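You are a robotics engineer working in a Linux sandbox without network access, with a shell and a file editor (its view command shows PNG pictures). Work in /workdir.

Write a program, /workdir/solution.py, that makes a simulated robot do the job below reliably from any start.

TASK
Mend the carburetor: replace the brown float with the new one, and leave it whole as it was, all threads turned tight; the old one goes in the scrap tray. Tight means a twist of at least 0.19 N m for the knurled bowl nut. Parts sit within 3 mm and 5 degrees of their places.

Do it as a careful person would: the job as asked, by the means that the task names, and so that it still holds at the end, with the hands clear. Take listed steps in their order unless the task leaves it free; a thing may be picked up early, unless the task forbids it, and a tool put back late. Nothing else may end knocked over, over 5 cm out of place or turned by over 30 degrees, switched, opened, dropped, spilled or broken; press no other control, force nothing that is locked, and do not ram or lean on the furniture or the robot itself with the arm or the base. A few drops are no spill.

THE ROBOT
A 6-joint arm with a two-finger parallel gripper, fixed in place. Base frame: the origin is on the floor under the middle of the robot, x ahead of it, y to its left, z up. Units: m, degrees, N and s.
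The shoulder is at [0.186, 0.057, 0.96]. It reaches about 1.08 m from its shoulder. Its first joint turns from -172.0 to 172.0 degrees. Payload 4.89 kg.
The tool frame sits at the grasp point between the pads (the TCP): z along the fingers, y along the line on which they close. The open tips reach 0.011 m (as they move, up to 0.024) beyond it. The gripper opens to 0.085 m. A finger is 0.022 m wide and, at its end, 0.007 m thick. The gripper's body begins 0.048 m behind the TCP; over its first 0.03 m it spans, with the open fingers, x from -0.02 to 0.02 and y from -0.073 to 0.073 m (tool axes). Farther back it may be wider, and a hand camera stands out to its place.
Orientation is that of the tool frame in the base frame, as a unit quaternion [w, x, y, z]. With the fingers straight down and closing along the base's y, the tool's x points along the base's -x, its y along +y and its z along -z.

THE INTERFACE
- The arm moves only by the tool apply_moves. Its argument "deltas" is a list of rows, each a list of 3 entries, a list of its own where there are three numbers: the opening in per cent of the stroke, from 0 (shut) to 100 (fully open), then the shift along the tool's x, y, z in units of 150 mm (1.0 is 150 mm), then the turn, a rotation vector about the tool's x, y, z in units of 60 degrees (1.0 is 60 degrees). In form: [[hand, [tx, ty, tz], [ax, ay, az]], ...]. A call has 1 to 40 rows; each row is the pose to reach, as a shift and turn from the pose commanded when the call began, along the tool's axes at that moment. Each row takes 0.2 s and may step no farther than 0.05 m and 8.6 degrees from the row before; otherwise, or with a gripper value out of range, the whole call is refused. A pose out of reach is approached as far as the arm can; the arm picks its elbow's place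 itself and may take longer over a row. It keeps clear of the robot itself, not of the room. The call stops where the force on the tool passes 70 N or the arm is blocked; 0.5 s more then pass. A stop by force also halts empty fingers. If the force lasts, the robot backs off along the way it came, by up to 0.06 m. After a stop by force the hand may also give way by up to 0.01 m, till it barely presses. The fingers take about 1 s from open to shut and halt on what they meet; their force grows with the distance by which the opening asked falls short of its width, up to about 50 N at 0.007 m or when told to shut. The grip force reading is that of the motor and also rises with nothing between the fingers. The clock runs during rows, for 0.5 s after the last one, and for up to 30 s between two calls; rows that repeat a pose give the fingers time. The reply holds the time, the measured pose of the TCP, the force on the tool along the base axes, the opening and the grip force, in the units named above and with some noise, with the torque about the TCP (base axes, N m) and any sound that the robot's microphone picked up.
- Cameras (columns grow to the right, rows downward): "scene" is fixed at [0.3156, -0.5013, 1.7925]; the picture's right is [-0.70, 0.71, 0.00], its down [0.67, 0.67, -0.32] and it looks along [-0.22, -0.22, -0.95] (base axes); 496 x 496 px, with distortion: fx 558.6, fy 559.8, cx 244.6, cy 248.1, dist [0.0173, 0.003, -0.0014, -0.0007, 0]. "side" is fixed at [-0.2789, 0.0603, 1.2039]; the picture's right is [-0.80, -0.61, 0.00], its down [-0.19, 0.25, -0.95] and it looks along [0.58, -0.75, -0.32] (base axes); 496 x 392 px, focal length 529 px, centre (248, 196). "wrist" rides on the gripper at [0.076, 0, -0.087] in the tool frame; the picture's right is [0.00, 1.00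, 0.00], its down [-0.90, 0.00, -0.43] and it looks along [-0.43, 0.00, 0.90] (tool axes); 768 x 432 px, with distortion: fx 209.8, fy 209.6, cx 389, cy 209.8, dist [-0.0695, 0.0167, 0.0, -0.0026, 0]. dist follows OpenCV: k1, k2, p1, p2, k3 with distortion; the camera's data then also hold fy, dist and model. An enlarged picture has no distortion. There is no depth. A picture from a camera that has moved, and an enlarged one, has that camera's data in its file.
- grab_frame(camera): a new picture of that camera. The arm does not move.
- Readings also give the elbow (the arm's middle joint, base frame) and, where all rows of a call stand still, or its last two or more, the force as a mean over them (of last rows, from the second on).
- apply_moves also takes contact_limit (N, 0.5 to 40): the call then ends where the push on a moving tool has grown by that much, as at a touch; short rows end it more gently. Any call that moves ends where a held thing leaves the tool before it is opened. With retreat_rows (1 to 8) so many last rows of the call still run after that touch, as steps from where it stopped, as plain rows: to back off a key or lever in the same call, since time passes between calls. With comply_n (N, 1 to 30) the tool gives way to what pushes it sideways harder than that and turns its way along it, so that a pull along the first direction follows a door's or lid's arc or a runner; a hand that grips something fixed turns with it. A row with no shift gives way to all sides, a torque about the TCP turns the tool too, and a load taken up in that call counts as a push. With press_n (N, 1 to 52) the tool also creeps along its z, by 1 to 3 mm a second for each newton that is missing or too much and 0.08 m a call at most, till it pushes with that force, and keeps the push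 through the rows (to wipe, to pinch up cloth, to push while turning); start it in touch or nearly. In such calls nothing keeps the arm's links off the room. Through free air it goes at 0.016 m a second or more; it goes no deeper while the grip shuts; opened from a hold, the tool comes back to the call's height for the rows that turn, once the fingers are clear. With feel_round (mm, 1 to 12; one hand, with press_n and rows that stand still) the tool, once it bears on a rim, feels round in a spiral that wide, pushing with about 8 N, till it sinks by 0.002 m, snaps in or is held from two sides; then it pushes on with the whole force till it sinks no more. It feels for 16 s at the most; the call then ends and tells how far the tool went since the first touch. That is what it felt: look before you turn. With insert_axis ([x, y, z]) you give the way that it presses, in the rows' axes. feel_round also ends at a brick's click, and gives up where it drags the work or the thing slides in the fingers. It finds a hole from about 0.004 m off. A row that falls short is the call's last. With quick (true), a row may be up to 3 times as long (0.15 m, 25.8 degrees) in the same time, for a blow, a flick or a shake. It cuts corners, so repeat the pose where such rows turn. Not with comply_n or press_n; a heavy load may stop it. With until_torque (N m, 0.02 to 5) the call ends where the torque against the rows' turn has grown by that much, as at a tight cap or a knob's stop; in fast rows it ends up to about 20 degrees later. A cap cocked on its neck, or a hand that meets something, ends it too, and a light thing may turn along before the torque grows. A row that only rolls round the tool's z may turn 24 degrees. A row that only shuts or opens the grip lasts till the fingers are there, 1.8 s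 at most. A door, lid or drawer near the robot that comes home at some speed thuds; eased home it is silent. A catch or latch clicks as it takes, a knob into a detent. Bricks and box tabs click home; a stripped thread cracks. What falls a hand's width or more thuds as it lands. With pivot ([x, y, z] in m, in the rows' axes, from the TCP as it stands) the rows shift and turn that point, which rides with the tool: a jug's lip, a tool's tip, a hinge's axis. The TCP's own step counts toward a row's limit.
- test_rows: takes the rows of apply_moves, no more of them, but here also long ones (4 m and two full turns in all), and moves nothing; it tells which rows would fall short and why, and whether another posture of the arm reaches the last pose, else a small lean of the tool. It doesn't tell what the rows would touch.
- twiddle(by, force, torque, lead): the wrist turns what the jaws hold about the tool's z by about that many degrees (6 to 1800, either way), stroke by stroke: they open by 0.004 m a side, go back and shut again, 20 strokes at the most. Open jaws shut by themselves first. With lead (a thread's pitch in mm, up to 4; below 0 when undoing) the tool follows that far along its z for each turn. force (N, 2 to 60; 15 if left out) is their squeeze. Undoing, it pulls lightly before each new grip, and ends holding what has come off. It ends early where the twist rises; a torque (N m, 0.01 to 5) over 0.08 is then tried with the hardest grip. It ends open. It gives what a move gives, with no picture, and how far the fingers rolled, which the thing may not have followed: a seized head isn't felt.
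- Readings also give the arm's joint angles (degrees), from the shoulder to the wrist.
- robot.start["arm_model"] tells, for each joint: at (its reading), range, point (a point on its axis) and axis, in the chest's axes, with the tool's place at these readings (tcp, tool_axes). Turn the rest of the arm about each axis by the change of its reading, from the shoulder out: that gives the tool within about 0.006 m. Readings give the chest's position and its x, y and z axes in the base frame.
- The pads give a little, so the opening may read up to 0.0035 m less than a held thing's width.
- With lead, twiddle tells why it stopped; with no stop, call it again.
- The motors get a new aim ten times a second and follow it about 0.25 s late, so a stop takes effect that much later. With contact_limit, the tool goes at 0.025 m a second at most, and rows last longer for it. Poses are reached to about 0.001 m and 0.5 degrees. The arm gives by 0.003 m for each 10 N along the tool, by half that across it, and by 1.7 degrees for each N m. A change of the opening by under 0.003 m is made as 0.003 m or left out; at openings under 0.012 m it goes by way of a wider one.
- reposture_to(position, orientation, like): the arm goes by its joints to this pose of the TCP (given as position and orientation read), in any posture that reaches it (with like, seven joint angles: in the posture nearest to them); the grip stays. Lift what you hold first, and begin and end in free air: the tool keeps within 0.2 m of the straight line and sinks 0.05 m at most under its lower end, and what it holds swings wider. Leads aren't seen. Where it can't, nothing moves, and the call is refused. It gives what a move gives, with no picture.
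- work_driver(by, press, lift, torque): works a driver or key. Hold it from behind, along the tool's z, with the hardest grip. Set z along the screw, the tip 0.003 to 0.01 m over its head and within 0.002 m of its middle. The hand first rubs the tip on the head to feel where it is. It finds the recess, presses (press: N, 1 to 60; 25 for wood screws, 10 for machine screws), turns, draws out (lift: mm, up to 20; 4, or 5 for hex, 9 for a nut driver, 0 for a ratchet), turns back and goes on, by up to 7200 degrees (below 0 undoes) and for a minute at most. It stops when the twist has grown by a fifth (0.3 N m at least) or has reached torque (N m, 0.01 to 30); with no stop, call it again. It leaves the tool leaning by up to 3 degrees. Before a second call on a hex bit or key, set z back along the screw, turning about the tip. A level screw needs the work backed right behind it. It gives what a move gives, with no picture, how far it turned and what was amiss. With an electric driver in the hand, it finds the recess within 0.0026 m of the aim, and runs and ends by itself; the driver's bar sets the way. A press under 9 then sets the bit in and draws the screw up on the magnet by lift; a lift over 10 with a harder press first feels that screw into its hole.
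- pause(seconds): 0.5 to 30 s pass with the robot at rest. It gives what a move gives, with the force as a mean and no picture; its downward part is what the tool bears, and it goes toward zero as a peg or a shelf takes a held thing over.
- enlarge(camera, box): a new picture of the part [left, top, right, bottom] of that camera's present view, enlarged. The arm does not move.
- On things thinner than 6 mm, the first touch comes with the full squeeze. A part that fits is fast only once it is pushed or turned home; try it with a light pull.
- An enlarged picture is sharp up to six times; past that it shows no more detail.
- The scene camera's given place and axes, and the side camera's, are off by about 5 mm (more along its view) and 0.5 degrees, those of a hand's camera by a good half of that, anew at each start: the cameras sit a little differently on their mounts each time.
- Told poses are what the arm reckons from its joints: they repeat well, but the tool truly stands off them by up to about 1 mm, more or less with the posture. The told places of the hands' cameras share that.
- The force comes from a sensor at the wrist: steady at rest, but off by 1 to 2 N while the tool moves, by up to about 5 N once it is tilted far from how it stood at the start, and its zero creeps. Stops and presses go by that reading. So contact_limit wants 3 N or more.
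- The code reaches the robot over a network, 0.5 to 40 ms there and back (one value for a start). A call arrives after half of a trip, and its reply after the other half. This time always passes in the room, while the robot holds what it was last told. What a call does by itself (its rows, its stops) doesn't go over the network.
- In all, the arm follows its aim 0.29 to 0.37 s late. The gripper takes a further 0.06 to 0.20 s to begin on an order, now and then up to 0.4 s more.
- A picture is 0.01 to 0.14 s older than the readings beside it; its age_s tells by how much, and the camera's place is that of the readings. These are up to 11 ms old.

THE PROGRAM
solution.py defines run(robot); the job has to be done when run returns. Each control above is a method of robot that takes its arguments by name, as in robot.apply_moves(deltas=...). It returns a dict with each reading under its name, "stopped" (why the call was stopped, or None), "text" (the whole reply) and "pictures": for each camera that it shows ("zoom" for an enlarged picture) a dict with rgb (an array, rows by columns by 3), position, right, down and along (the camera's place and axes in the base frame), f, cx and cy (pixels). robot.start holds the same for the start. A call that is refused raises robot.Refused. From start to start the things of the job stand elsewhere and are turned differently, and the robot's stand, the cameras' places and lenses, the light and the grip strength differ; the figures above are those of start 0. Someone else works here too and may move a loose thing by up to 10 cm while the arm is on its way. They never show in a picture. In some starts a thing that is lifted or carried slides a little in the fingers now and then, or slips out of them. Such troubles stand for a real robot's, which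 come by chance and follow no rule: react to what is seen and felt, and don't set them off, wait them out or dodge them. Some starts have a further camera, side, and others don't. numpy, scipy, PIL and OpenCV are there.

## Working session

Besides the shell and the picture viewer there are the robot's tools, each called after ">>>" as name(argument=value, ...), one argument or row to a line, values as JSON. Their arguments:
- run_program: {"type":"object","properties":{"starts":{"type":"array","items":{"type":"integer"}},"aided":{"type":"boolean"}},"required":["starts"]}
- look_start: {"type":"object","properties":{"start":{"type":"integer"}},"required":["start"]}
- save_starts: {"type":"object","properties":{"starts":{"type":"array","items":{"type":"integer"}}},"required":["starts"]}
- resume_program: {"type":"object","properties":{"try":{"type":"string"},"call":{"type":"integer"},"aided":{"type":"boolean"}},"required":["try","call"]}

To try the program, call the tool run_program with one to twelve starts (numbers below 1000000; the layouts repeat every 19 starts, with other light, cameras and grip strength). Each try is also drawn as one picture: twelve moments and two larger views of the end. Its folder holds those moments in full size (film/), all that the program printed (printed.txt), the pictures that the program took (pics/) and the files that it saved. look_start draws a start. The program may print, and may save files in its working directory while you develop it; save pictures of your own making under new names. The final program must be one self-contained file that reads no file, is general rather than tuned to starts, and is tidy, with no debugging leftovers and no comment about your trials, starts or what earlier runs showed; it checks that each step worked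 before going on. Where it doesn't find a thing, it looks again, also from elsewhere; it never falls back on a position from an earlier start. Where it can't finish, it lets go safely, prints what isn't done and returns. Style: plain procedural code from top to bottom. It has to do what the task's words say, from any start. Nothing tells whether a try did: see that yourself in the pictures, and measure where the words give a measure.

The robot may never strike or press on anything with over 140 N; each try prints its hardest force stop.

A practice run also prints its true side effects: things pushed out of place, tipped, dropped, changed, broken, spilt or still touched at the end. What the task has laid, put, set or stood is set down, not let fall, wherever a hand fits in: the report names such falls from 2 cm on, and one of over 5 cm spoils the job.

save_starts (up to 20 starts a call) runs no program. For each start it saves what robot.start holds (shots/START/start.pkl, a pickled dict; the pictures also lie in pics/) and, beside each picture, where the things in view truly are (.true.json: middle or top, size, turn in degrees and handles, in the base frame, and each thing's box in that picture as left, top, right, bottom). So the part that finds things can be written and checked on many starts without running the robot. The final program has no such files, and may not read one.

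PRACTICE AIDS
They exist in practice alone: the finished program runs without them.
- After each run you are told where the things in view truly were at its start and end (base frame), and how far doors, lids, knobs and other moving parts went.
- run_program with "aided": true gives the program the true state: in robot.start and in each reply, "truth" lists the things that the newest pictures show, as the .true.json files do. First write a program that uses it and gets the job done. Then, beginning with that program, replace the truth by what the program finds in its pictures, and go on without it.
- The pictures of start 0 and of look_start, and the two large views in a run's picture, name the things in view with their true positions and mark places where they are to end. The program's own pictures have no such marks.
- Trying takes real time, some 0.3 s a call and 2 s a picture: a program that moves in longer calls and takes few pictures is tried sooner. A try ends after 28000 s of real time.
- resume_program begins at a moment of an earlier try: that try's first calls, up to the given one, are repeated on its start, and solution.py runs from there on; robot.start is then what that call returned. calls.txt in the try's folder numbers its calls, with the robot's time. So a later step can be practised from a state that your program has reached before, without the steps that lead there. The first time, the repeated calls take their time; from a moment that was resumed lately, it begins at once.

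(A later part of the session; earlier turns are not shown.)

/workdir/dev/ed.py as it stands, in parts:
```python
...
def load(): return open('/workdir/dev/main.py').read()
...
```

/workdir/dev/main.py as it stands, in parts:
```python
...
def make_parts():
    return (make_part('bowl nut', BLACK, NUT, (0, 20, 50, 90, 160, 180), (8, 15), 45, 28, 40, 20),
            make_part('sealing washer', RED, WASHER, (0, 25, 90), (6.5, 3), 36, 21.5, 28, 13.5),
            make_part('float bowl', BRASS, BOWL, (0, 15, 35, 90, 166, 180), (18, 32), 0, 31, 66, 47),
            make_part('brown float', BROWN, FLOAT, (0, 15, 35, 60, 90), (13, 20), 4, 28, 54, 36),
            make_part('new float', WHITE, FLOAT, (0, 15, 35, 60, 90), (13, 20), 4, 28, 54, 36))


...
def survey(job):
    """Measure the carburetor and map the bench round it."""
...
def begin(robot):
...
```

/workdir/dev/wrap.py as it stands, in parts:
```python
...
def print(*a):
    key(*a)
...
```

```bash
cd /workdir; sed -n 420,860p dev/main.py
```

```text
def fit_part(view, part, foot, across, axis=UP):
    """The best fit of the part near a place; where it does not fit lying flat, it may be a little askew."""
    found = askew = fit(part.shape, view, foot, across, 0.012, axis)
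    for _ in range(4 if 0.2 < found.quality < 0.6 and abs(axis[2]) == 1 else 0):
        askew = refine(part.shape, [view], askew.foot, askew.axis, np.repeat([0.005, 0.17], 3))
    return askew if askew.quality > found.quality + 0.12 and abs(askew.axis[2]) > 0.97 else found


def standing(view, likeness, part, found):
    """How well a fit meets the edges and fills its outline with the part's colour.

    Lying flat is favoured, and most so upside down, where more of the rims are faint.
    """
    outline = cv2.convexHull(np.int32(project(view, found.foot + part.hull @ frame_of(found.axis).T) * 2))
    filled = (cv2.fillConvexPoly(np.zeros_like(likeness), outline, 1, shift=3) * likeness).sum()
    area = np.pi * (part.radius * pixels_per_metre(view, found.foot) / 4) ** 2
    return found.quality + 0.5 * filled / area + {0: 0.1, 180: 0.2}.get(tilt_of(found.axis), 0)


def fit_any_way(job, view, part, ground):
    """The best likely fit among the ways in which the part can lie near a point of the ground, or None."""
    likeness = 2 * colour_mask(view, part.colour) - view['free']
    likeness = cv2.resize(likeness, None, fx=0.25, fy=0.25, interpolation=cv2.INTER_AREA)
    fits = [fit_part(view, part, ground, 0.008)]
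    for tipped in (False, True):
        if not tipped or max(found.quality for found in fits) < 0.7:
            fits += [fit_part(view, part, way.foot, 0.003, way.axis) for tilt in part.tilts
                     if bool(tilt % 180) == tipped for way in likely_ways(view, likeness, part, ground, tilt)]
    fits = [found for found in fits if is_likely(job, view, part, found)]
    return max(fits, key=lambda found: standing(view, likeness, part, found), default=None)


def on_stud(job, place):
    return apart(place, job.deck) < 0.004


# ---------------------------------------------------------------- the map of the bench

def map_points(job, height):
    """The middles of the map's cells, so high over the bench."""
    y, x = (np.mgrid[:CELLS, :CELLS] - CELLS // 2) * CELL
    return np.dstack([job.deck[0] + x, job.deck[1] + y, np.full_like(x, job.bench + height)])


def map_cells(job, points):
    return (points - job.deck)[..., :2] / CELL + CELLS // 2


def disc(radius):
    size = 2 * int(round(radius / CELL)) + 1
    return cv2.getStructuringElement(cv2.MORPH_ELLIPSE, (size, size))


def note_bench(job, view):
    """Enter in the map where this view shows bare bench and where it does not."""
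    points = map_points(job, 0)
    pixels = project(view, points)
    steep = apart(points, view['origin']) < 1.3 * (view['origin'][2] - job.bench)
    seen = steep & (sample(view['free'], pixels) > 0)
    job.bare[seen] = sample(colour_mask(view, BENCH), pixels)[seen] > 0.5
    job.eyes = job.eyes[-2:] + [view['origin']]


def bench_heights(job, without=None):
    """How high the things on the bench may stand: a broad thing is taken to rise steeply from its edge.

    A part can be left out, with what it hid from the latest views.
    """
    points = map_points(job, 0)
    _, patches, sizes, _ = cv2.connectedComponentsWithStats(job.bare, connectivity=4)
    bare = (patches > 0) & (sizes[patches, cv2.CC_STAT_AREA] * CELL ** 2 > 0.005)
    covered = np.uint8(~bare)
    if without:
        hull = without.place + without.hull @ frame_of(without.axis).T
        hidden = [hull + (hull - eye) * (hull[:, 2:] - job.bench) / (eye[2] - hull[:, 2:]) for eye in job.eyes]
        cv2.fillConvexPoly(covered, cv2.convexHull(np.int32(map_cells(job, np.vstack([hull, *hidden])).round())), 0)
    covered = cv2.morphologyEx(covered, cv2.MORPH_OPEN, disc(CELL))
    depth = cv2.distanceTransform(covered, cv2.DIST_L2, 5) * CELL
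    broad = cv2.distanceTransform(np.uint8(depth < 0.085), cv2.DIST_L2, 5) * CELL < 0.11
    heights = covered * np.where(broad, np.minimum(0.03 + 2.2 * depth, 0.28), LOOSE_HEIGHT)
    if job.tray:
        heights[in_tray(job, points, -TRAY_WALL)] = TRAY_RIM
        heights[in_tray(job, points, 0)] = 0
    from_stud = apart(points, job.deck)
    heights[from_stud < 0.05] = DECK_HEIGHT
    heights[from_stud < 0.028] = DECK_HEIGHT + NUT_TOP
    return np.float32(heights)


def in_tray(job, points, margin):
    return (abs((points - job.tray.place) @ job.tray.sides.T) < TRAY_SIZE / 2 - TRAY_WALL - margin).all(-1)


def best_places(job, merit, least, spacing):
    """The places on the bench with the highest merit, each some way from those before it."""
    points, merit = map_points(job, 0), merit.copy()
    while merit.max() > least:
        place = points[np.unravel_index(merit.argmax(), merit.shape)]
        yield place
        merit[apart(points, place) < spacing] = least


def spot_part(job, view, part, clearly, near=None):
    """Up to three places at which the view shows something of the part's colour and size, clearly or at all."""
    points = map_points(job, 0.7 * part.height)
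    tinted, bench = (sample(colour_mask(view, colour), project(view, points)) for colour in (part.colour, BENCH))
    radius = np.hypot(*np.mgrid[-16:17, -16:17]) * CELL
    inside, around = (np.float32(ring / ring.sum())
                      for ring in (radius < part.radius, abs(radius - part.radius - 0.012) < 0.004))
    likeness, alone = np.maximum(cv2.filter2D(tinted, -1, inside - around), 0), cv2.filter2D(bench, -1, around)
    likeness = np.where(alone > 0.95, np.sqrt(likeness), likeness)
    merit = likeness + 0.5 * alone
    merit[(likeness < 0.3) | (merit < 1.05 * clearly) | (bench_heights(job) > DECK_HEIGHT + 0.02)] = 0
    if near is not None:
        merit = merit - apart(points, near)
    return list(itertools.islice(best_places(job, merit, 0.3, 0.025), 3))


def spot_tray(job, view):
    """The red rectangle of the tray's size, which may be partly hidden, and the directions of its sides."""
    points = map_points(job, TRAY_RIM)
    redness = sample(2 * colour_mask(view, RED) - view['free'], project(view, points))
    y, x = np.mgrid[-34:35, -34:35] * CELL
    tray, best = None, 0.3
    for angle in np.radians(np.arange(0, 180, 5)):
        sides = np.array([heading(angle), heading(angle + np.pi / 2)])
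        beyond = (abs(np.dstack([x, y]) @ sides[:, :2].T) - TRAY_SIZE / 2).max(2)
        pattern = np.float32(2 * (beyond < 0) - (beyond < 0.012))
        likeness = cv2.filter2D(redness, -1, pattern / abs(pattern).sum(), borderType=cv2.BORDER_CONSTANT)
        if likeness.max() > best:
            best, middle = likeness.max(), points[np.unravel_index(likeness.argmax(), likeness.shape)]
            tray = SimpleNamespace(place=at_level(middle, job.bench + TRAY_FLOOR), sides=sides)
    return tray


# ---------------------------------------------------------------- the arm

def note(job, reply):
    w, x, y, z = reply['orientation']
    job.place, job.axes = np.array(reply['position'], float), Rotation.from_quat([x, y, z, w]).as_matrix()
    job.gap, job.force, job.twist = reply['finger_gap'], np.array(reply['wrist_force']), reply['moment'][2]


def trust_readings(job, share=1.0):
    """Bring the pose that the arm is believed to aim at toward the measured one."""
    job.aim_place = job.aim_place + share * (job.place - job.aim_place)
    job.aim_axes = turn(share * Rotation.from_matrix(job.axes @ job.aim_axes.T).as_rotvec()) @ job.aim_axes


def changes_along(job, poses):
    """The shifts (m) and the turns (degrees, running on past half a turn) to these poses, along the tool's axes."""
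    changes = [np.zeros(6)]
    for place, axes in poses:
        rotation = Rotation.from_matrix(job.aim_axes.T @ axes).as_rotvec(degrees=True)
        if np.linalg.norm(rotation - changes[-1][3:]) > 200:
            rotation = rotation - 360 * unit(rotation)
        changes.append(np.concatenate([(place - job.aim_place) @ job.aim_axes, rotation]))
    return changes


def make_row(job, change):
    return [float(100 * job.opening / STROKE), (change[:3] / 0.15).tolist(), (change[3:] / 60).tolist()]


def follow(job, poses, touch=None):
    """Move through poses, with `touch` only until the push has grown by so many N; tell if it got to the last."""
    step = touch * 0.7 * MM if touch else 0.035 if job.held else 0.045
    changes, rows = changes_along(job, poses), []
    for start, end in zip(changes, changes[1:]):
        count = max(np.linalg.norm((end - start)[:3]) / step, np.linalg.norm((end - start)[3:]) / 8)
        rows += [make_row(job, change) for change in np.linspace(start, end, int(min(count, 38)) + 2)[1:]]
    if len(rows) > 39:
        return follow(job, poses[:len(poses) // 2], touch) and follow(job, poses[len(poses) // 2:], touch)
    reply = job.robot.apply_moves(deltas=rows + rows[-1:], **({'contact_limit': touch} if touch else {}))
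    note(job, reply)
    way = poses[-1][0] - job.aim_place
    if not reply['stopped'] and 'out of reach' not in reply['text']:
        job.aim_place, job.aim_axes = poses[-1]
        trust_readings(job, 0 if touch or not way.any() else 0.3)
        return True
    if "on the row's line" in reply['text'] and way.any():
        job.aim_place = job.aim_place + unit(way) * ((job.place - job.aim_place) @ unit(way))
    else:
        trust_readings(job)
    if 'left the tool' in reply['text']:
        lose(job)
    return False


def move(job, place=None, axes=None, opening=None, touch=None):
    """Move in a straight line; what is not given stays as it is."""
    job.opening = job.opening if opening is None else opening
    return follow(job, [(job.aim_place if place is None else place, job.aim_axes if axes is None else axes)], touch)


def lower(job, place):
    """Go down to a place, the last stretch gently, and stop at a touch; tell if it got there."""
    if job.aim_place[2] > place[2] + 0.05 and not move(job, place + UP * 0.035, touch=8):
        return False
    return move(job, place, touch=4)


def hand_points(gap):
    """Points all over the gripper and its camera, in the tool frame."""
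    boxes = hand_boxes(gap) + [((0.06, -0.016, -0.115), (0.1, 0.016, -0.08))]
    return np.vstack([list(itertools.product(*np.linspace(low, high, 4).T)) for low, high in boxes])


def safe_levels(job, poses):
    """How high the TCP goes across at these poses: over everything, or with a part no higher than it has to."""
    top = job.deck[2] + TRAVEL_HEIGHT
    if not job.held:
        return np.full(len(poses), top)
    heights = np.maximum(cv2.dilate(bench_heights(job), disc(0.009)), LOOSE_HEIGHT)
    load = np.vstack([hand_points(job.gap), job.held.offset + job.held.part.hull @ frame_of(job.held.axis).T])
    needed = [(sample(heights, map_cells(job, place + load @ axes.T)) - load @ axes[2]).max() for place, axes in poses]
    return np.minimum(job.bench + np.array(needed) + 0.009, top)


def rise(job):
    """Go straight up to a safe level; where the robot's body is in the way, right the empty hand and reach out."""
    empty, top = not job.held, at_level(job.aim_place, safe_levels(job, [(job.aim_place, job.aim_axes)])[0])
    if job.aim_place[2] > top[2] - 0.003 or move(job, top):
        return True
    yaw, _ = yaw_and_lean(top, job.aim_axes)
    return empty and any(move(job, top + out * heading(bearing(top)), tool_axes(top, yaw)) for out in (0, 0.04, -0.04))


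def routes(start, end, steps):
    """Ways across, in at least so many short steps: straight, or swinging round before or after reaching out."""
    swing = (bearing(end) - bearing(start) + np.pi) % (2 * np.pi) - np.pi
    angles = bearing(start) + np.linspace(0, swing, 100)
    arcs = [[at_level(SWING_AXIS + apart(point, SWING_AXIS) * heading(angle), point[2]) for angle in angles]
            for point in (start, end)]
    for corners in ([start, end], arcs[0] + [end], [start] + arcs[1]):
        lengths = np.cumsum([0, *np.linalg.norm(np.diff(corners, axis=0), axis=1)])
        stops = np.linspace(0, lengths[-1], int(np.clip(lengths[-1] / 0.02, steps, 24)) + 2)[1:]
        yield np.transpose([np.interp(stops, lengths, values) for values in np.transpose(corners)])


def plan(job, place, axes, then=()):
    """Poses that lead to this one, if the arm can also reach a little way round it and `then` some further poses.

    With a part in the hand they keep to the safe levels instead of the given height.
    """
    first, last = yaw_and_lean(job.aim_place, job.aim_axes), yaw_and_lean(place, axes)
    end = at_level(place, job.aim_place[2]) if job.held else place
    for route in routes(job.aim_place, end, np.linalg.norm(last - first) / 8):
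        angles = np.linspace(first, last, len(route) + 1)[1:]
        turns = [tool_axes(point, yaw, lean) for point, (yaw, lean) in zip(route, angles)]
        if job.held:
            levels = safe_levels(job, list(zip(route, turns)))
            route[:, 2] = [(levels - 1.4 * apart(route, point)).max() for point in route]
        spare = [(place + 0.01 * heading(bearing(place) + angle), axes) for angle in np.radians([0, 120, 240])]
        poses = list(zip(route, turns))
        changes = changes_along(job, [*poses, *spare, poses[-1], *then])
        verdict = job.robot.test_rows(deltas=[make_row(job, change) for change in changes[1:]])['text']
        if 'short by' not in verdict:
            return poses if job.held else poses[::-2][::-1]
        if 'body' not in verdict:
            break
    return None


def travel(job, place, axes):
    """Rise and go across to a pose in free air; tell if it got there."""
    poses = rise(job) and plan(job, place, axes)
    return bool(poses) and follow(job, poses)


def clash(job, heights, pose, gap):
    """How far the hand and the arm's wrist would reach into the things on the bench; nearness counts a little."""
    if on_stud(job, pose.point):
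        return 0.0
    left = heading(bearing(pose.place) + np.pi / 2)
    wrist = pose.place - WRIST_LENGTH * pose.axes[:, 2]
    inner = wrist + 0.1 * unit(np.cross(left, pose.axes[:, 2]))
    joints = np.vstack([middle + 0.05 * circle(8) - 0.06 * UP for middle in (wrist, inner, inner - 0.127 * left)])
    hand = pose.place + hand_points(gap) @ pose.axes.T
    total = 0.0
    for points, grown, weight in ((hand, heights[0], 1.0), (hand, heights[1], 0.2), (joints, heights[2], 0.5)):
        depths = np.maximum(sample(grown, map_cells(job, points)) - np.maximum(points[:, 2] - job.bench, 0), 0)
        total += weight * (depths.max() + 2 * depths.mean() * (points is hand))
    return total


def hand_poses(point, offset, leans=LEANS, best_yaw=0):
    """Poses that put a point at `offset` in the tool frame, each with a cost for the hand's turn and lean."""
    for yaw, lean in itertools.product(range(-90, 91, 15), leans):
        axes = tool_axes(point, yaw, lean)
        yield SimpleNamespace(place=point - axes @ offset, axes=axes, upward=UP @ axes, point=point,
                              cost=(0.02 * abs(abs(yaw) - best_yaw) + 0.5 * abs(lean)) * MM)


def hover(job, poses, gap, without=None):
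    """Go over the best of the poses by its cost and the room that it leaves; returns it, or None where that failed."""
    if not rise(job):
        return None
    heights = bench_heights(job, without)
    heights = [cv2.dilate(heights, disc(margin)) for margin in (0.003, 0.012)] + [np.minimum(heights, 0.19)]
    refused = []
    for pose in sorted(poses, key=lambda pose: pose.cost + clash(job, heights, pose, gap)):
        wrist = pose.place - WRIST_LENGTH * pose.axes[:, 2]
        if all(np.linalg.norm(wrist - other) > 0.012 for other in refused):
            way = plan(job, at_level(pose.place, job.deck[2] + TRAVEL_HEIGHT), pose.axes, [(pose.place, pose.axes)])
            if way:
                return pose if follow(job, way) else None
            refused.append(wrist)
    return None


def wrist_views(job, point):
    """Wide views of the wrist camera: toward a point, and then from ever other places round it."""
    outward, left = heading(bearing(point)), heading(bearing(point) + np.pi / 2)
    for back, aside in ((0.1, 0), (0.1, 0.1), (0.1, -0.1), (0.22, 0.1), (0.1, 0.25), (0.1, -0.25), (0.22, -0.1)):
        place = at_level(point - back * outward + aside * left, job.deck[2] + TRAVEL_HEIGHT + 0.12)
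        if travel(job, place, tool_axes(place)):
            yield look(job, 'wrist')


def search_views(job, point):
    """Views in which to seek something: from where the arm is, then from elsewhere and with the scene camera."""
    for view in itertools.chain([look(job, 'wrist')], wrist_views(job, point)):
        note_bench(job, view)
        yield view
        yield look(job, 'scene')


# ---------------------------------------------------------------- finding the carburetor

def spot_carburetor(job, camera, view):
    """The deck's place, if one of the brass things that stand free on the bench proves to be the carburetor."""
    bench, guesses = colour_mask(view, BENCH), []
    brass = cv2.morphologyEx(np.uint8(colour_mask(view, BRASS)), cv2.MORPH_OPEN, np.ones((2, 2), np.uint8))
    for outline in cv2.findContours(brass, cv2.RETR_EXTERNAL, cv2.CHAIN_APPROX_NONE)[0]:
        middle, radius = cv2.minEnclosingCircle(outline)
        if radius > 6:
            bench_round = sample(bench, middle + 2.8 * radius * circle(48)[:, :2]).mean()
            guesses.append((bench_round, view['origin'] + ray(view, middle) * view['focal'][0] * 0.027 / radius))
    for _, bowl in sorted(guesses, key=lambda guess: -guess[0])[:4]:
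        close = look_closely(job, camera, bowl, 0.05)
        found = fit(job.carburetor, close, bowl - UP * 0.022, 0.012, 0.25 * np.linalg.norm(bowl - view['origin']))
        if found.quality > 0.4 and has_colour(close, job.nut, found.foot + UP * NUT_HOME):
            return found.foot
    return None


def find_carburetor(job):
    """Find it roughly, swinging the arm out of the way where need be; returns the view that shows it."""
    start = job.aim_place
    for swing in (0, 0.5, -0.5, 1.0, -1.0):
        place = SWING_AXIS + turn(UP * swing) @ (start - SWING_AXIS)
        poses = swing and plan(job, place, tool_axes(place))
        if not swing or poses and follow(job, poses):
            for camera in ('scene', 'wrist'):
                view = look(job, camera)
                job.deck = spot_carburetor(job, camera, view)
                if job.deck is not None:
                    return view
    raise Stuck('the carburetor was not found')


def view_carburetor(job, across, deep):
    view = look_closely(job, 'wrist', job.deck + UP * 0.035, 0.03 + across)
    return view, fit(job.carburetor, view, job.deck, across, deep)


def approach_carburetor(job):
    """Come over the nut by two ever nearer looks, and take its height by a touch; returns a wide view."""
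    for wide in wrist_views(job, job.deck):
        _, found = view_carburetor(job, 0.02, 0.04)
        if found.quality > 0.4:
            break
    else:
        raise Stuck('the wrist camera does not see the carburetor')
    job.deck = found.foot
    if not travel(job, job.deck + UP * (TRAVEL_HEIGHT + 0.015), tool_axes(job.deck)):
        raise Stuck('the carburetor is out of reach')
    _, found = view_carburetor(job, 0.012, 0.018)
    job.deck = found.foot
    move(job, at_level(job.deck, job.aim_place[2]), opening=0.012)
    move(job)
    tips_on_nut = job.deck + UP * (NUT_TOP + 0.024)
    if found.quality < 0.4 or move(job, tips_on_nut - UP * 0.02, touch=4) or job.place[2] > tips_on_nut[2] + 0.02:
        raise Stuck('the top of the nut was not felt')
    job.deck = at_level(job.deck, job.place[2] - NUT_TOP - 0.024)
    job.bench = job.deck[2] - DECK_HEIGHT
    return wide


def calibrate(job):
    """Look at the carburetor with the hand turned three ways: that gives its place and the camera's error."""
    views, feet, wide = [], [], []
    rise(job)
    for yaw, height in ((-70, 0), (70, 0), (0, 0.04), (0, 0)):
        if move(job, job.deck + UP * (TRAVEL_HEIGHT + height), tool_axes(job.deck, yaw), opening=STROKE):
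            view, found = view_carburetor(job, 0.01, 0.015)
            if found.quality > 0.4:
                views.append(view)
                feet.append(found.foot)
            if not height:
                wide.append(look(job, 'wrist'))
    if len(views) < 3:
        raise Stuck('the carburetor could not be measured')
    matrix = np.vstack([np.hstack([np.eye(3)[:, :2], -view['axes'].T]) for view in views])
    first = np.linalg.lstsq(matrix, np.concatenate(feet - job.deck), rcond=None)[0]
    rough_error = np.concatenate([first[2:], np.zeros(3)])
    found = refine(job.carburetor, [remounted(view, rough_error) for view in views], job.deck + at_level(first, 0),
                   UP, [0.003, 0.003, 0, 0, 0, 0, 0.003, 0.003, 0.003, 0.005, 0.005, 0.005])
    if found.quality < 0.4:
        raise Stuck('the views of the carburetor do not agree')
    job.deck, job.mount_error = found.foot, rough_error + found.mount_error
    return wide


def survey(job):
    """Measure the carburetor and map the bench round it."""
    first = find_carburetor(job)
    rough_deck = job.deck
    wide = [approach_carburetor(job)] + calibrate(job)
    seen_deck = along_sight(first, rough_deck, rough_deck + UP * NUT_HOME, job.deck[2])
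    first['origin'] = first['origin'] + job.deck - seen_deck
    bare = job.bare.copy()
    for view in [first] + [remounted(view, job.mount_error) for view in wide]:
        note_bench(job, view)
        bare |= job.bare
    job.bare = bare
    return first


# ---------------------------------------------------------------- finding and taking a part

def accept(job, part, view, found):
    """Note how the part lies, if the fit is a good one; the stud or the ground settles its distance."""
    if found.quality < 0.45:
        return False
    part.place, part.axis = found.foot, UP if tilt_of(found.axis) < TIPPED else found.axis
    middle, ground = found.foot + part.axis * 0.75 * part.height, ground_under(part)
    floor = job.bench + (TRAY_FLOOR if job.tray and in_tray(job, ground, 0) else 0)
```

```bash
cd /workdir; sed -n 860,1280p dev/main.py
```

```text
    floor = job.bench + (TRAY_FLOOR if job.tray and in_tray(job, ground, 0) else 0)
    if on_stud(job, ground) and abs(part.axis[2]) == 1:
        line = middle - view['origin']
        slide = (job.deck - found.foot)[:2] @ line[:2] / (line[:2] @ line[:2])
        part.place = at_level(job.deck, found.foot[2] + slide * line[2])
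    elif ground[2] < floor + 0.005:
        part.place = along_sight(view, found.foot, middle, found.foot[2] + floor - ground[2])
    return True


def look_at_part(job, part, foot, axis, margin):
    return look_closely(job, 'wrist', foot + axis * part.height / 2, part.radius + part.height / 4 + margin)


def measure(job, part, across):
    """Measure the part anew near its place; returns the fit, or None where it is not there."""
    view = look_at_part(job, part, part.place, part.axis, across + 0.002)
    found = fit_part(view, part, part.place, across, part.axis)
    coloured = tilt_of(part.axis) > TIPPED or has_colour(view, part, found.foot)
    return found if coloured and accept(job, part, view, found) else None


def upright_grips(part):
    """Grips from above. A small, thin part may be taken off the fingers' middle, best at their lower edge."""
    thin = part.height < THIN
    for aside in (0, -0.007, 0.007) if thin else (0,):
        for pose in hand_poses(part.place + UP * part.height / 2, np.array([aside, 0, part.hold - part.height / 2])):
            pose.cost += thin * (0.3 * abs(aside) + 10 * (aside * pose.upward[0] + 0.011 * abs(pose.upward[0])))
            yield pose


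def turning_grips(part):
    """Grips on a tipped part by which it can be swung onto its foot or, if upside down, onto its side.

    The hand leans toward the part's top when it takes it and the other way when it sets it down, with
    the fingers just clear of the ground both times; `upward` is what then points up, in the tool frame.
    Grips that do not swing the part serve to take it where there is more room.
    """
    tilt, waist = tilt_of(part.axis), part.place + part.axis * part.waist
    due = tilt if tilt < 120 else tilt - 90
    ways = np.radians(range(0, 360, 15)) if tilt == 180 else [np.arctan2(part.axis[1], part.axis[0])]
    swings = [(share * swing, swing) for share in (0.4, 0.5, 0.6) for swing in (due, min(due, 80))]
    swings += [(lean, 0) for lean in (0, 20, -20, -40)]
    hull, hand = part.place + part.hull @ frame_of(part.axis).T, hand_points(2 * part.radius)
    for way, side, (lean, swing) in itertools.product(ways, (1, -1), swings):
        yaw = (np.degrees(way - bearing(waist)) + 90 * side + 270) % 360 - 180
        axes = tool_axes(waist, yaw, side * lean)
        upward = UP * np.cos(np.radians(swing)) + heading(way) * np.sin(np.radians(swing))
        place = waist - 0.012 * axes[:, 2]
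        for up in (UP, upward):
            place = place + up * max((hull @ up).min() + MM - ((place + hand @ axes.T) @ up).min(), 0)
        shallow = max((waist - place) @ axes[:, 2] - 0.018, 0)
        camera_dip = max((lean if side > 0 else swing - lean) - 38, 0)
        awkward = 0.02 * abs(yaw) + 0.3 * camera_dip + 0.1 * (due - swing - min(lean, 0)) + 8 * (due - swing > 30)
        if abs(yaw) < 150:
            yield SimpleNamespace(place=place, axes=axes, upward=upward @ axes, point=waist,
                                  cost=shallow + awkward * MM)


def end_grips(part):
    """Grips across the ends of a part that lies on its side, which serve to take it where there is more room."""
    middle = part.place + part.axis * part.height / 2
    for side, lean in itertools.product((90, 270), LEANS):
        yaw = (np.degrees(np.arctan2(part.axis[1], part.axis[0]) - bearing(middle)) + side) % 360 - 180
        axes = tool_axes(middle, yaw, lean)
        if abs(yaw) < 150 and abs(part.axis[2]) < 0.25:
            yield SimpleNamespace(place=middle - (part.radius + 0.004) * axes[:, 2], axes=axes, upward=UP @ axes,
                                  point=middle, cost=(19 + 0.02 * abs(yaw) + 0.1 * abs(lean)) * MM)


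def inspect(job, part, ground):
    """Go over a point of the ground and tell whether the part lies there; if it lies aside, go over it again."""
    for _ in range(3):
        part.place, part.axis = ground, UP
        if not hover(job, upright_grips(part), part.opening, without=part):
            return False
        note_bench(job, look(job, 'wrist'))
        view = look_at_part(job, part, ground, UP, 0.012)
        found = fit_any_way(job, view, part, ground)
        if not found or not accept(job, part, view, found):
            return False
        ground, guess = ground_under(part), ground
        if apart(ground, guess) < 0.01:
            break
    return True


def find(job, part):
    """Find the part: where it was last, else wherever a view shows something like it, or on the carburetor."""
    last, tried = None if part.place is None else ground_under(part), []
    on_top = [job.deck + UP * part.seat, *(job.deck + UP * 0.8 * part.seat + 0.018 * circle(4))] * (last is not None)
    rise(job)
    move(job, opening=part.opening)
    if last is not None and inspect(job, part, last):
        return
    for count, view in enumerate(search_views(job, job.deck if last is None else last)):
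        for guess in spot_part(job, view, part, count < 4, last) + on_top[:1 if count < 3 else None]:
            if all(apart(guess, other) > 0.005 for other in tried):
                tried.append(guess)
                if inspect(job, part, guess):
                    return
    raise Stuck(f'the {part.name} was not found')


def twiddle(job, **how):
    """Turn the nut stroke by stroke; returns the robot's report."""
    reply = job.robot.twiddle(**how)
    note(job, reply)
    trust_readings(job)
    job.opening, job.nut.place = job.gap, at_level(job.deck, job.place[2] - job.nut.hold)
    return reply['text']


def fingers_round_nut(job):
    """Measure how high the nut is on the stud, and bring the open fingers square round it."""
    move(job, at_level(job.deck, job.aim_place[2]), tool_axes(job.deck), job.nut.opening)
    if not measure(job, job.nut, 0.005) or not on_stud(job, job.nut.place):
        raise Stuck('the bowl nut is not on the stud')
    move(job, job.nut.place + UP * job.nut.hold, touch=6)


def unscrew(job):
    """Turn the nut, which lies between the open fingers, off the stud; it ends in the grip.

    A nut that has caught on the very start of its thread is first turned on a little.
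    """
    for _ in range(8):
        if job.nut.place[2] > job.deck[2] + job.nut.seat - 0.001:
            twiddle(job, by=180, lead=1, force=20, torque=0.25)
        if 'come off' in twiddle(job, by=-800, lead=-1, force=30, torque=1):
            return
        fingers_round_nut(job)
    raise Stuck('the bowl nut does not come off')


def grip(job, part, pose):
    """Lower the hand round the part, which it is over, and shut it; tell whether the part is held."""
    seen, upright = part.place, tilt_of(part.axis) < TIPPED
    tips_on_ground = upright and part.height < THIN and not on_stud(job, seen)
    lower(job, pose.place - UP * 0.004 * tips_on_ground)
    if job.place[2] > pose.place[2] + 0.006 or not measure(job, part, 0.005) or apart(part.place, seen) > 0.003:
        return False
    screwed = upright and part is job.nut and on_stud(job, seen)
    if screwed:
        unscrew(job)
    move(job, opening=0.78 * part.height if abs(part.axis @ pose.axes[:, 1]) > 0.7 else part.squeeze)
    found = job.opening + 0.0015 < job.gap < 2 * part.radius + 0.001 and measure(job, part, 0.006)
    if not found:
        move(job, opening=part.opening)
        return False
    job.held = SimpleNamespace(part=part, offset=(part.place - job.place) @ job.axes, axis=part.axis @ job.axes,
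                               seen=(found.foot - job.place) @ job.axes,
                               upward=UP @ job.axes if upright else pose.upward)
    return not screwed or rise(job) and move(job, axes=tool_axes(job.deck))


def take(job, part):
    """Grip the part where it has just been measured, shunning grips that have failed; tell whether it is held."""
    poses = [*upright_grips(part)] if tilt_of(part.axis) < TIPPED else [*turning_grips(part), *end_grips(part)]
    for pose, failed in itertools.product(poses, part.failed_grips):
        pose.cost += 0.015 * (np.linalg.norm(pose.axes - failed.axes) < 0.5 and apart(pose.point, failed.point) < 0.01)
    pose = hover(job, poses, part.opening, without=part)
    if pose and not grip(job, part, pose):
        part.failed_grips.append(pose)
    return bool(job.held)


def lose(job):
    """Note that the held part has slipped out, and let it come to rest."""
    if job.held:
        part, job.held = job.held.part, None
        print(f'The {part.name} slipped out of the fingers.')
        over_stud = apart(job.place, job.deck) < 0.015
        part.place, part.axis = job.deck + UP * part.seat if over_stud else at_level(job.place, job.bench), UP
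        job.robot.pause(seconds=2)


def check_hold(job):
    """Measure how the held part lies in the fingers now; tell whether it is still there."""
    held = job.held
    if not held:
        return False
    part, foot, axis = held.part, job.place + job.axes @ held.seen, job.axes @ held.axis
    if job.gap < job.opening + 0.0015:
        lose(job)
        return False
    found = fit(part.shape, look_at_part(job, part, foot, axis, 0.008), foot, 0.007, 0.008, axis)
    slide = (found.foot - foot) @ job.axes
    sight = unit(held.seen - job.lenses['wrist']['origin'])
    if found.quality > 0.4 and np.linalg.norm(np.cross(slide, sight)) > 0.5 * MM:
        held.offset, held.seen = held.offset + slide, held.seen + slide
    return True


# ---------------------------------------------------------------- setting a part down

def final_tilt(held):
    """The tilt at which the held part is going to be set down."""
    return np.degrees(np.arccos(np.clip(held.axis @ held.upward, -1, 1)))


def carry(job, places, gap):
    """Bring the held part over one of these places, the earlier the better, the way up that it is to lie.

    A hand that leans far is turned across the arm; a part that stays on its side gets a quarter turn.
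    Returns the hand's pose, with the point at which the part's foot is to be, or None where that failed.
    """
    held, poses = job.held, []
    if not held:
        return None
    lean, tilt = lean_of(held.upward), final_tilt(held)
    yaw = min(abs(yaw_and_lean(job.aim_place, job.aim_axes)[0]), 90)
    best_yaw = 90 if abs(lean) > 33 else (90 - yaw) * (tilt > 45)
    for rank, place in enumerate(places):
        for pose in hand_poses(place + UP * foot_height(held.part, tilt), held.offset, [lean], best_yaw):
            pose.cost += 0.002 * rank
            poses.append(pose)
    pose = hover(job, poses, gap)
    return pose if check_hold(job) else None


def set_down(job, foot, axes, gap, tolerance):
    """Lower the held part onto a place, and let go if it has come to rest at that height; tell if so."""
    held = job.held
    place = foot - axes @ held.offset
    if apart(place, job.aim_place) > 0.4 * MM:
        move(job, at_level(place, job.aim_place[2]))
    if not job.held or lower(job, place - UP * 0.008) or not job.held:
        return False
    if job.place[2] > place[2] + tolerance and not check_hold(job):
        return False
    if job.place[2] + axes[2] @ held.offset > foot[2] + tolerance:
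        return False
    held.part.place, held.part.axis, job.held = foot, axes @ held.axis, None
    move(job, opening=gap)
    return True


def can_return(job, place):
    """Whether the arm could come back for the held part at this place, leaning either way if the part stays tipped."""
    above = at_level(place, job.deck[2] + TRAVEL_HEIGHT)
    swings = [(above, tool_axes(above, 90, lean)) for lean in (0, 45, 0, -45) if final_tilt(job.held) > 45]
    return bool(plan(job, above, tool_axes(above), swings))


def parking_places(job):
    """Bare places on the bench at which the held part stays in reach, the roomiest and handiest first."""
    points = map_points(job, 0)
    room = cv2.distanceTransform(np.uint8(bench_heights(job) == 0) & cv2.dilate(job.bare, disc(CELL)), cv2.DIST_L2, 5)
    merit = np.minimum(room * CELL, 0.065) - 0.1 * abs(apart(points, job.deck) - 0.12)
    merit[apart(points, SWING_AXIS) > apart(job.deck, SWING_AXIS) - 0.02] -= 0.03
    return itertools.islice((place for place in best_places(job, merit, 0.02, 0.05) if can_return(job, place)), 12)


def park(job):
    """Set the held part on a bare place of the bench; tell whether that worked."""
    part = job.held.part
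    for tolerance in (0.005, 0.005, 0.01, 0.015, 0.02, 0.02):
        pose = carry(job, parking_places(job), part.opening)
        if pose:
            done = set_down(job, pose.point, pose.axes, part.opening, tolerance)
            job.bare[apart(map_points(job, 0), pose.point) < part.radius] = 0
            if done:
                return True
    return False


def find_tray(job):
    """Find the tray, and measure it from right above."""
    for view in search_views(job, job.tray.place if job.tray else job.deck):
        job.tray = spot_tray(job, view)
        if job.tray and apart(job.tray.place, job.place) > 0.03:
            hover(job, hand_poses(job.tray.place, np.zeros(3)), job.gap)
            view = look(job, 'wrist')
            note_bench(job, view)
            job.tray = spot_tray(job, view)
        if job.tray:
            return
    raise Stuck('the scrap tray was not found')


def scrap(job):
    """Set the held part in the scrap tray; tell whether that worked."""
    gap = 2 * job.held.part.radius + 0.007
    pose = carry(job, [job.tray.place], gap)
    return bool(pose) and set_down(job, pose.point, pose.axes, gap, 0.005)


def thread_on(job):
    """Lower the held part over the stud onto its seat, trying round about where it catches; tell if that worked."""
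    part = job.held.part
    pose = carry(job, [job.deck + UP * part.seat], part.opening)
    if not pose:
        return False
    for attempt, nudge in enumerate([0, 0, 0.8, 0.8, 0.8, 1.3, 1.3, 1.3, 1.3, 1.8, 1.8, 1.8, 1.8, 1.8]):
        if set_down(job, pose.point + nudge * MM * heading(2.4 * attempt), pose.axes, part.opening, 0.003):
            return True
        trust_readings(job, 1.0 if attempt == 0 else 0.0)
        if not job.held or not move(job, job.aim_place + UP * 0.004, pose.axes):
            break
    return False


# ---------------------------------------------------------------- the steps of the job

def is_parked(job, part):
    return not on_stud(job, part.place) and part.place[2] < job.bench + 0.02


def is_scrapped(job, part):
    find_tray(job)
    return in_tray(job, part.place, 0.015) and part.place[2] < job.bench + TRAY_FLOOR + 0.003


def is_seated(job, part):
    return on_stud(job, part.place) and part.place[2] < job.deck[2] + part.seat + 0.0025


def transfer(job, part, put, is_there):
    """Take a part and put it somewhere, until a look shows that it has been set down there.

    A part that lies tipped, or that could not be put there, is first set down on the bench.
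    """
    was_put = False
    for _ in range(16):
        find(job, part)
        upright = tilt_of(part.axis) < TIPPED
        if upright and is_there(job, part) and (was_put or put is park):
            return
        was_put = take(job, part) and upright and put(job)
        if job.held and not park(job) and job.held:
            raise Stuck(f'there is no room to set the {part.name} down')
    raise Stuck(f'the {part.name} did not get to its place')


def screw_on(job):
    """Run the nut down its thread until it bears on the washer."""
    fingers_round_nut(job)
    for _ in range(14):
        resisted = 'rose' in twiddle(job, by=540, lead=1, force=20, torque=0.25)
        fingers_round_nut(job)
        if resisted and job.nut.place[2] < job.deck[2] + NUT_HOME + 0.002:
            return
        if resisted:
            twiddle(job, by=-270, lead=-1, force=30, torque=1)
            fingers_round_nut(job)
    raise Stuck('the bowl nut does not run down its thread')


def tighten(job):
    """Turn the nut on in small steps with the hardest grip until the wrist feels the twist aimed at."""
    greatest = 0.0
    for _ in range(3):
        move(job, axes=tool_axes(job.deck, 30))
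        untwisted = np.mean([job.robot.pause(seconds=0.5)['moment'][2] for _ in range(4)])
        move(job, opening=0)
        for _ in range(25):
            move(job, axes=turn(-UP * np.radians(2)) @ job.aim_axes)
            greatest = max(greatest, job.twist - untwisted)
            if greatest > AIMED_TWIST:
                break
        move(job, opening=job.nut.opening)
        if greatest > AIMED_TWIST:
            return
    if greatest < TIGHT + 0.03:
        raise Stuck(f'the bowl nut took a twist of only {greatest:.2f} N m')


def withdraw(job):
    """Set down what is still held, and take the open hand away from the work."""
    if job.held and not park(job) and job.held:
        lower(job, at_level(job.aim_place, job.bench))
    move(job, opening=max(job.opening, job.gap + 0.008) if job.gap < 0.07 else STROKE)
    job.held = None
    if job.deck is not None:
        next(wrist_views(job, job.deck), None)


def begin(robot):
    job = SimpleNamespace(robot=robot, held=None, deck=None, bench=None, tray=None, bench_tint={}, eyes=[],
                          mount_error=np.zeros(6), bare=np.zeros((CELLS, CELLS), np.uint8),
                          carburetor=make_carburetor(), opening=STROKE)
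    note(job, robot.start)
    job.aim_place, job.aim_axes = job.place, job.axes
    job.lenses = {camera: make_view(robot.start['pictures'][camera]) for camera in ('scene', 'wrist')}
    wrist = job.lenses['wrist']
    wrist.update(origin=(wrist['origin'] - job.place) @ job.axes, axes=wrist['axes'] @ job.axes)
    return job


def run(robot):
    job = begin(robot)
    nut, washer, bowl, old_float, new_float = make_parts()
    job.nut = nut
    left = ['open the carburetor', 'scrap the brown float', 'fit the new float', 'close the carburetor',
            'tighten the bowl nut']
    try:
        first = survey(job)
        job.tray = spot_tray(job, first)
        new_float.place = next(iter(spot_part(job, first, new_float, clearly=True)), None)
        for part in (nut, washer, bowl, old_float):
            part.place = job.deck + UP * (NUT_HOME if part is nut else part.seat)

        for part in (nut, washer, bowl):
            transfer(job, part, park, is_parked)
        left.pop(0)
        transfer(job, old_float, scrap, is_scrapped)
        left.pop(0)
        transfer(job, new_float, thread_on, is_seated)
        left.pop(0)
        for part in (bowl, washer, nut):
            transfer(job, part, thread_on, is_seated)
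        screw_on(job)
        left.pop(0)
        tighten(job)
        print('The carburetor is mended.')
    except (Stuck, robot.Refused) as trouble:
        print(f'Stopped: {trouble}. Not done: {", ".join(left)}.')
    withdraw(job)
```

```bash
cd /workdir; cat > /tmp/lst.py <<'E'
import pickle,glob,numpy as np,os
rows=[]
for d in glob.glob('shots/*/start.pkl'):
    n=int(d.split('/')[1])
    s=pickle.load(open(d,'rb'))
    p=np.array(s['position']); 
    r=np.hypot(p[0]-0.06,p[1]); b=np.degrees(np.arctan2(p[1],p[0]-0.06))
    rows.append((n,n%19,r,b,p[2],s['joint angles'][0]))
rows.sort(key=lambda x:x[3])
for x in rows[:40]: print('%4d %2d r=%.3f b=%.1f z=%.3f j1=%.1f'%x)
print(len(rows))
E
python /tmp/lst.py; cat dev/wrap.py
```

```text
 475  0 r=0.811 b=-128.0 z=1.129 j1=-137.5
 228  0 r=0.808 b=-125.0 z=1.146 j1=-134.6
 443  6 r=0.808 b=-124.9 z=1.145 j1=-134.5
   6  6 r=0.808 b=-124.6 z=1.146 j1=-134.1
 209  0 r=0.807 b=-123.5 z=1.147 j1=-133.0
 432 14 r=0.807 b=-122.8 z=1.146 j1=-132.3
 462  6 r=0.805 b=-121.4 z=1.147 j1=-131.0
  14 14 r=0.805 b=-120.6 z=1.147 j1=-130.2
 254  7 r=0.804 b=-120.2 z=1.147 j1=-129.8
 349  7 r=0.804 b=-119.5 z=1.147 j1=-129.1
 318 14 r=0.803 b=-119.0 z=1.126 j1=-128.6
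 330  7 r=0.803 b=-118.6 z=1.147 j1=-128.2
 482  7 r=0.799 b=-115.2 z=1.128 j1=-124.8
 375 14 r=0.794 b=-109.8 z=1.147 j1=-119.5
 310  6 r=0.793 b=-108.3 z=1.017 j1=-118.1
 380  0 r=0.792 b=-108.1 z=1.038 j1=-117.8
 223 14 r=0.791 b=-106.4 z=1.018 j1=-116.1
   7  7 r=0.790 b=-106.1 z=1.078 j1=-115.9
 463  7 r=0.790 b=-106.1 z=1.100 j1=-115.9
 342  0 r=0.788 b=-103.7 z=1.081 j1=-113.5
 337 14 r=0.785 b=-101.2 z=1.017 j1=-111.1
 456  0 r=0.569 b=-101.0 z=1.146 j1=-114.6
 253  6 r=0.569 b=-100.8 z=1.132 j1=-114.4
 424  6 r=0.784 b=-100.4 z=1.016 j1=-110.2
 470 14 r=0.568 b=-100.4 z=1.055 j1=-114.0
 216  7 r=0.574 b=-100.3 z=1.101 j1=-113.8
 234  6 r=0.575 b=-98.4 z=1.080 j1=-111.9
 242 14 r=0.566 b=-98.3 z=1.078 j1=-112.0
 405  6 r=0.566 b=-98.3 z=1.138 j1=-112.0
 299 14 r=0.563 b=-95.5 z=1.076 j1=-109.3
 437  0 r=0.578 b=-91.2 z=1.101 j1=-104.6
 394 14 r=0.555 b=-90.4 z=1.113 j1=-104.3
 272  6 r=0.546 b=-89.6 z=1.067 j1=-103.8
 361  0 r=0.619 b=-89.0 z=1.093 j1=-101.5
 329  6 r=0.455 b=-83.6 z=1.117 j1=-100.7
 387  7 r=0.426 b=-83.2 z=1.082 j1=-101.5
 386  6 r=0.564 b=-81.9 z=1.117 j1=-95.6
 273  7 r=0.465 b=-81.5 z=1.139 j1=-98.2
 280 14 r=0.511 b=-74.4 z=1.037 j1=-89.6
 348  6 r=0.540 b=-72.5 z=1.130 j1=-86.9
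79


# ================================================================ practice logging
import pickle, time as _time, traceback, builtins
np.set_printoptions(precision=4, suppress=True, linewidth=200)
LOG, OUT, TRUE, KEY = [], [], {}, []
NAMES = {'bowl nut': 'knurled bowl nut', 'sealing washer': 'red sealing washer'}
CTX = {'job': None, 'n': 0, 'clock': 0, 'stack': []}
def say(*a):
    OUT.append(f"[{CTX['n']} {CTX['clock']}] " + '  ' * len(CTX['stack']) + ' '.join(str(x) for x in a))
def key(*a):
    say('KEY', *a); KEY.append(f"{CTX['n']}: " + ' '.join(str(x) for x in a))
def print(*a):
    key(*a)
class Spy:
    def __init__(self, robot):
        self.r = robot; self.start = robot.start; self.Refused = robot.Refused
        self.keep(robot.start)
    def keep(self, r):
        for t in r.get('truth') or []:
            if 'centre' in t: TRUE[t['name']] = dict(t, n=CTX['n'])
    def __getattr__(self, name):
        def call(**kw):
            r = getattr(self.r, name)(**kw)
            CTX['n'] += 1; CTX['clock'] = r.get('clock', CTX['clock']); self.keep(r)
            job = CTX['job']
            if name in ('grab_frame', 'enlarge'):
                pic = list(r['pictures'].values())[0]
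                LOG.append(dict(tag=f"{CTX['n']} " + '/'.join(CTX['stack'][-2:]), cam=kw['camera'], meta={k: v for k, v in pic.items() if k != 'rgb'}, p=job.place.copy(), R=job.axes.copy(), gap=job.gap, truth=r.get('truth'), err=job.mount_error.copy(), png=cv2.imencode('.png', pic['rgb'][:, :, ::-1])[1].tobytes()))
                say(name, kw['camera'], 'pic', len(LOG) - 1)
            elif name == 'test_rows':
                CTX['tests'] = CTX.get('tests', 0) + 1
                say(name, r['text'][:150])
            else:
                skip = ('chest', 'elbow', 'joints allow', 'clock', 'orientation', 'joint angles')
                say(name, {k: v for k, v in kw.items() if k != 'deltas'}, len(kw.get('deltas', [])), '; '.join(l[:150] for l in r['text'].split('\n') if not l.startswith(skip)))
                for l in r['text'].split('\n'):
                    if 'out of reach' in l or 'blocked' in l or 'hear' in l or 'sound' in l or 'passed' in l: key(name, l[:110])
            return r
        return call
def true_mid(part):
    t = TRUE.get(NAMES.get(part.name, part.name))
    return t and (np.array(t['centre']), t['tilt'], t['n'])
def mm(v): return (np.array(v) * 1000).round(1).tolist()
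def traced(name, after=None):
    f = globals()[name]
    def g(*a, **k):
        label = name + ''.join(' ' + x.name for x in a if hasattr(x, 'name'))
        say('>', label); CTX['stack'].append(label)
        try: r = f(*a, **k)
        finally: CTX['stack'].pop()
        say('<', label, r if isinstance(r, (bool, np.bool_)) else '', after(r, *a) if after else '')
        return r
    globals()[name] = g
def _accept(r, job, part, view, found):
    t = true_mid(part); fresh = t and t[2] == CTX['n']
    s = f"q {found.quality:.2f} tilt {tilt_of(found.axis):.0f} head {np.degrees(np.arctan2(found.axis[1], found.axis[0])):.0f} true {t and (mm(t[0]), t[1], fresh)}"
    mid = found.foot + found.axis * part.height / 2
    if not r:
        if fresh and apart(t[0], mid) < 0.015: key('MISSED', part.name, '/'.join(CTX['stack'][-1:]), s)
        return s + f' at {mm(mid)}'
    mid = part.place + part.axis * part.height / 2
    tt = t and (t[1] if part.name in ('bowl nut', 'float bowl') else min(t[1], 180 - t[1]))
    if not fresh or np.linalg.norm(mid - t[0]) > 0.003 or abs(tt - tilt_of(part.axis)) > 7: key('measure off', part.name, t and mm(mid - t[0]), s)
    return s + f" place {mm(part.place)} free-place {mm(found.foot - part.place)} ERR {t and mm(mid - t[0])}"
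def _hold(r, job):
    if not job.held: return ''
    h = job.held; t = true_mid(h.part); axis = job.axes @ h.axis
    tt = t and (t[1] if h.part.name in ('bowl nut', 'float bowl') else min(t[1], 180 - t[1]))
    if t and abs(tt - tilt_of(axis)) > 3: key('held tilt', h.part.name, t[1], 'believed %.0f' % tilt_of(axis))
    return f"{h.part.name} q {CTX['q']:.2f} offset {mm(h.offset)} HELDERR {t and (mm(job.place + job.axes @ h.offset + axis * h.part.height / 2 - t[0]), t[1])}"
def _hover(r, job, *a):
    if not r: key('no hover'); return ''
    lean = lambda v: round(np.degrees(np.arctan2(-v[0], -v[2])))
    y = r.axes[:, 1]
    return f"lean {lean(UP @ r.axes)} then {lean(r.upward)} yaw {(np.degrees(np.arctan2(y[1], y[0]) - bearing(r.point)) + 90) % 360 - 180:.0f} cost {r.cost * 1000:.1f} point {mm(r.point)}"
def _deck(r, job, *a):
    t = TRUE.get('knurled bowl nut') or TRUE.get('float bowl')
    return f"deck {job.deck is not None and mm(job.deck)} DECKERR {t and job.deck is not None and mm(job.deck - at_level(t['centre'], 0.808))} mount {mm(job.mount_error)}"
def _tray(r, job):
    t = TRUE.get('scrap tray')
    return f"TRAYERR {t and mm(job.tray.place - t['centre'])[:2]}"
def _down(r, job, foot, *a):
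    if not r: key('not down', job.held and job.held.part.name, 'high', job.held and mm(job.place + job.axes @ job.held.offset - foot), job.force)
    return ''
def _take(r, job, part):
    if not r: key('not taken', part.name, job.gap)
    return _hold(r, job)
_fit = fit
def fit(*a, **k):
    r = _fit(*a, **k); CTX['q'] = r.quality
    if 'inspect' not in ''.join(CTX['stack'][-1:]): say('fit q %.2f' % r.quality, mm(r.foot))
    return r
_begin = begin
def begin(robot):
    CTX['job'] = _begin(robot)
    return CTX['job']
for _n, _f in dict(accept=_accept, hover=_hover, measure=None, inspect=None, check_hold=_hold, take=_take, find_carburetor=_deck, approach_carburetor=_deck, calibrate=_deck, find_tray=_tray, set_down=_down,
                   transfer=None, find=None, park=None, scrap=None, thread_on=None, screw_on=None, tighten=None, withdraw=None, unscrew=None).items():
    traced(_n, _f)
_run = run
def run(robot):
    t0 = _time.time()
    try:
        _run(Spy(robot))
    except Exception:
        key(traceback.format_exc()[-900:])
    finally:
        pickle.dump(LOG, open('log.pkl', 'wb')); open('out.txt', 'w').write('\n'.join(OUT) + '\n')
        builtins.print('\n'.join(k[:260] if 'Trace' not in k and 'File' not in k else k for k in KEY[-16:]))
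        builtins.print('calls', CTX['n'], 'tests', CTX.get('tests'), 'pics', len(LOG), 'clock', CTX['clock'], 'real', round(_time.time() - t0), 'cpu', round(_time.process_time()), 'nut yaw', TRUE.get('knurled bowl nut', {}).get('yaw'))
```

```bash
cd /workdir; (cat dev/main.py; cat <<'E'


def run(robot):
    job = begin(robot)
    job.nut = make_parts()[0]
    try:
        survey(job)
        print('surveyed', job.deck)
    except (Stuck, robot.Refused) as trouble:
        print('Stopped', trouble)
E
cat dev/wrap.py) > solution.py; python -c "import ast;ast.parse(open('solution.py').read())"
```

```text
(no output)
```

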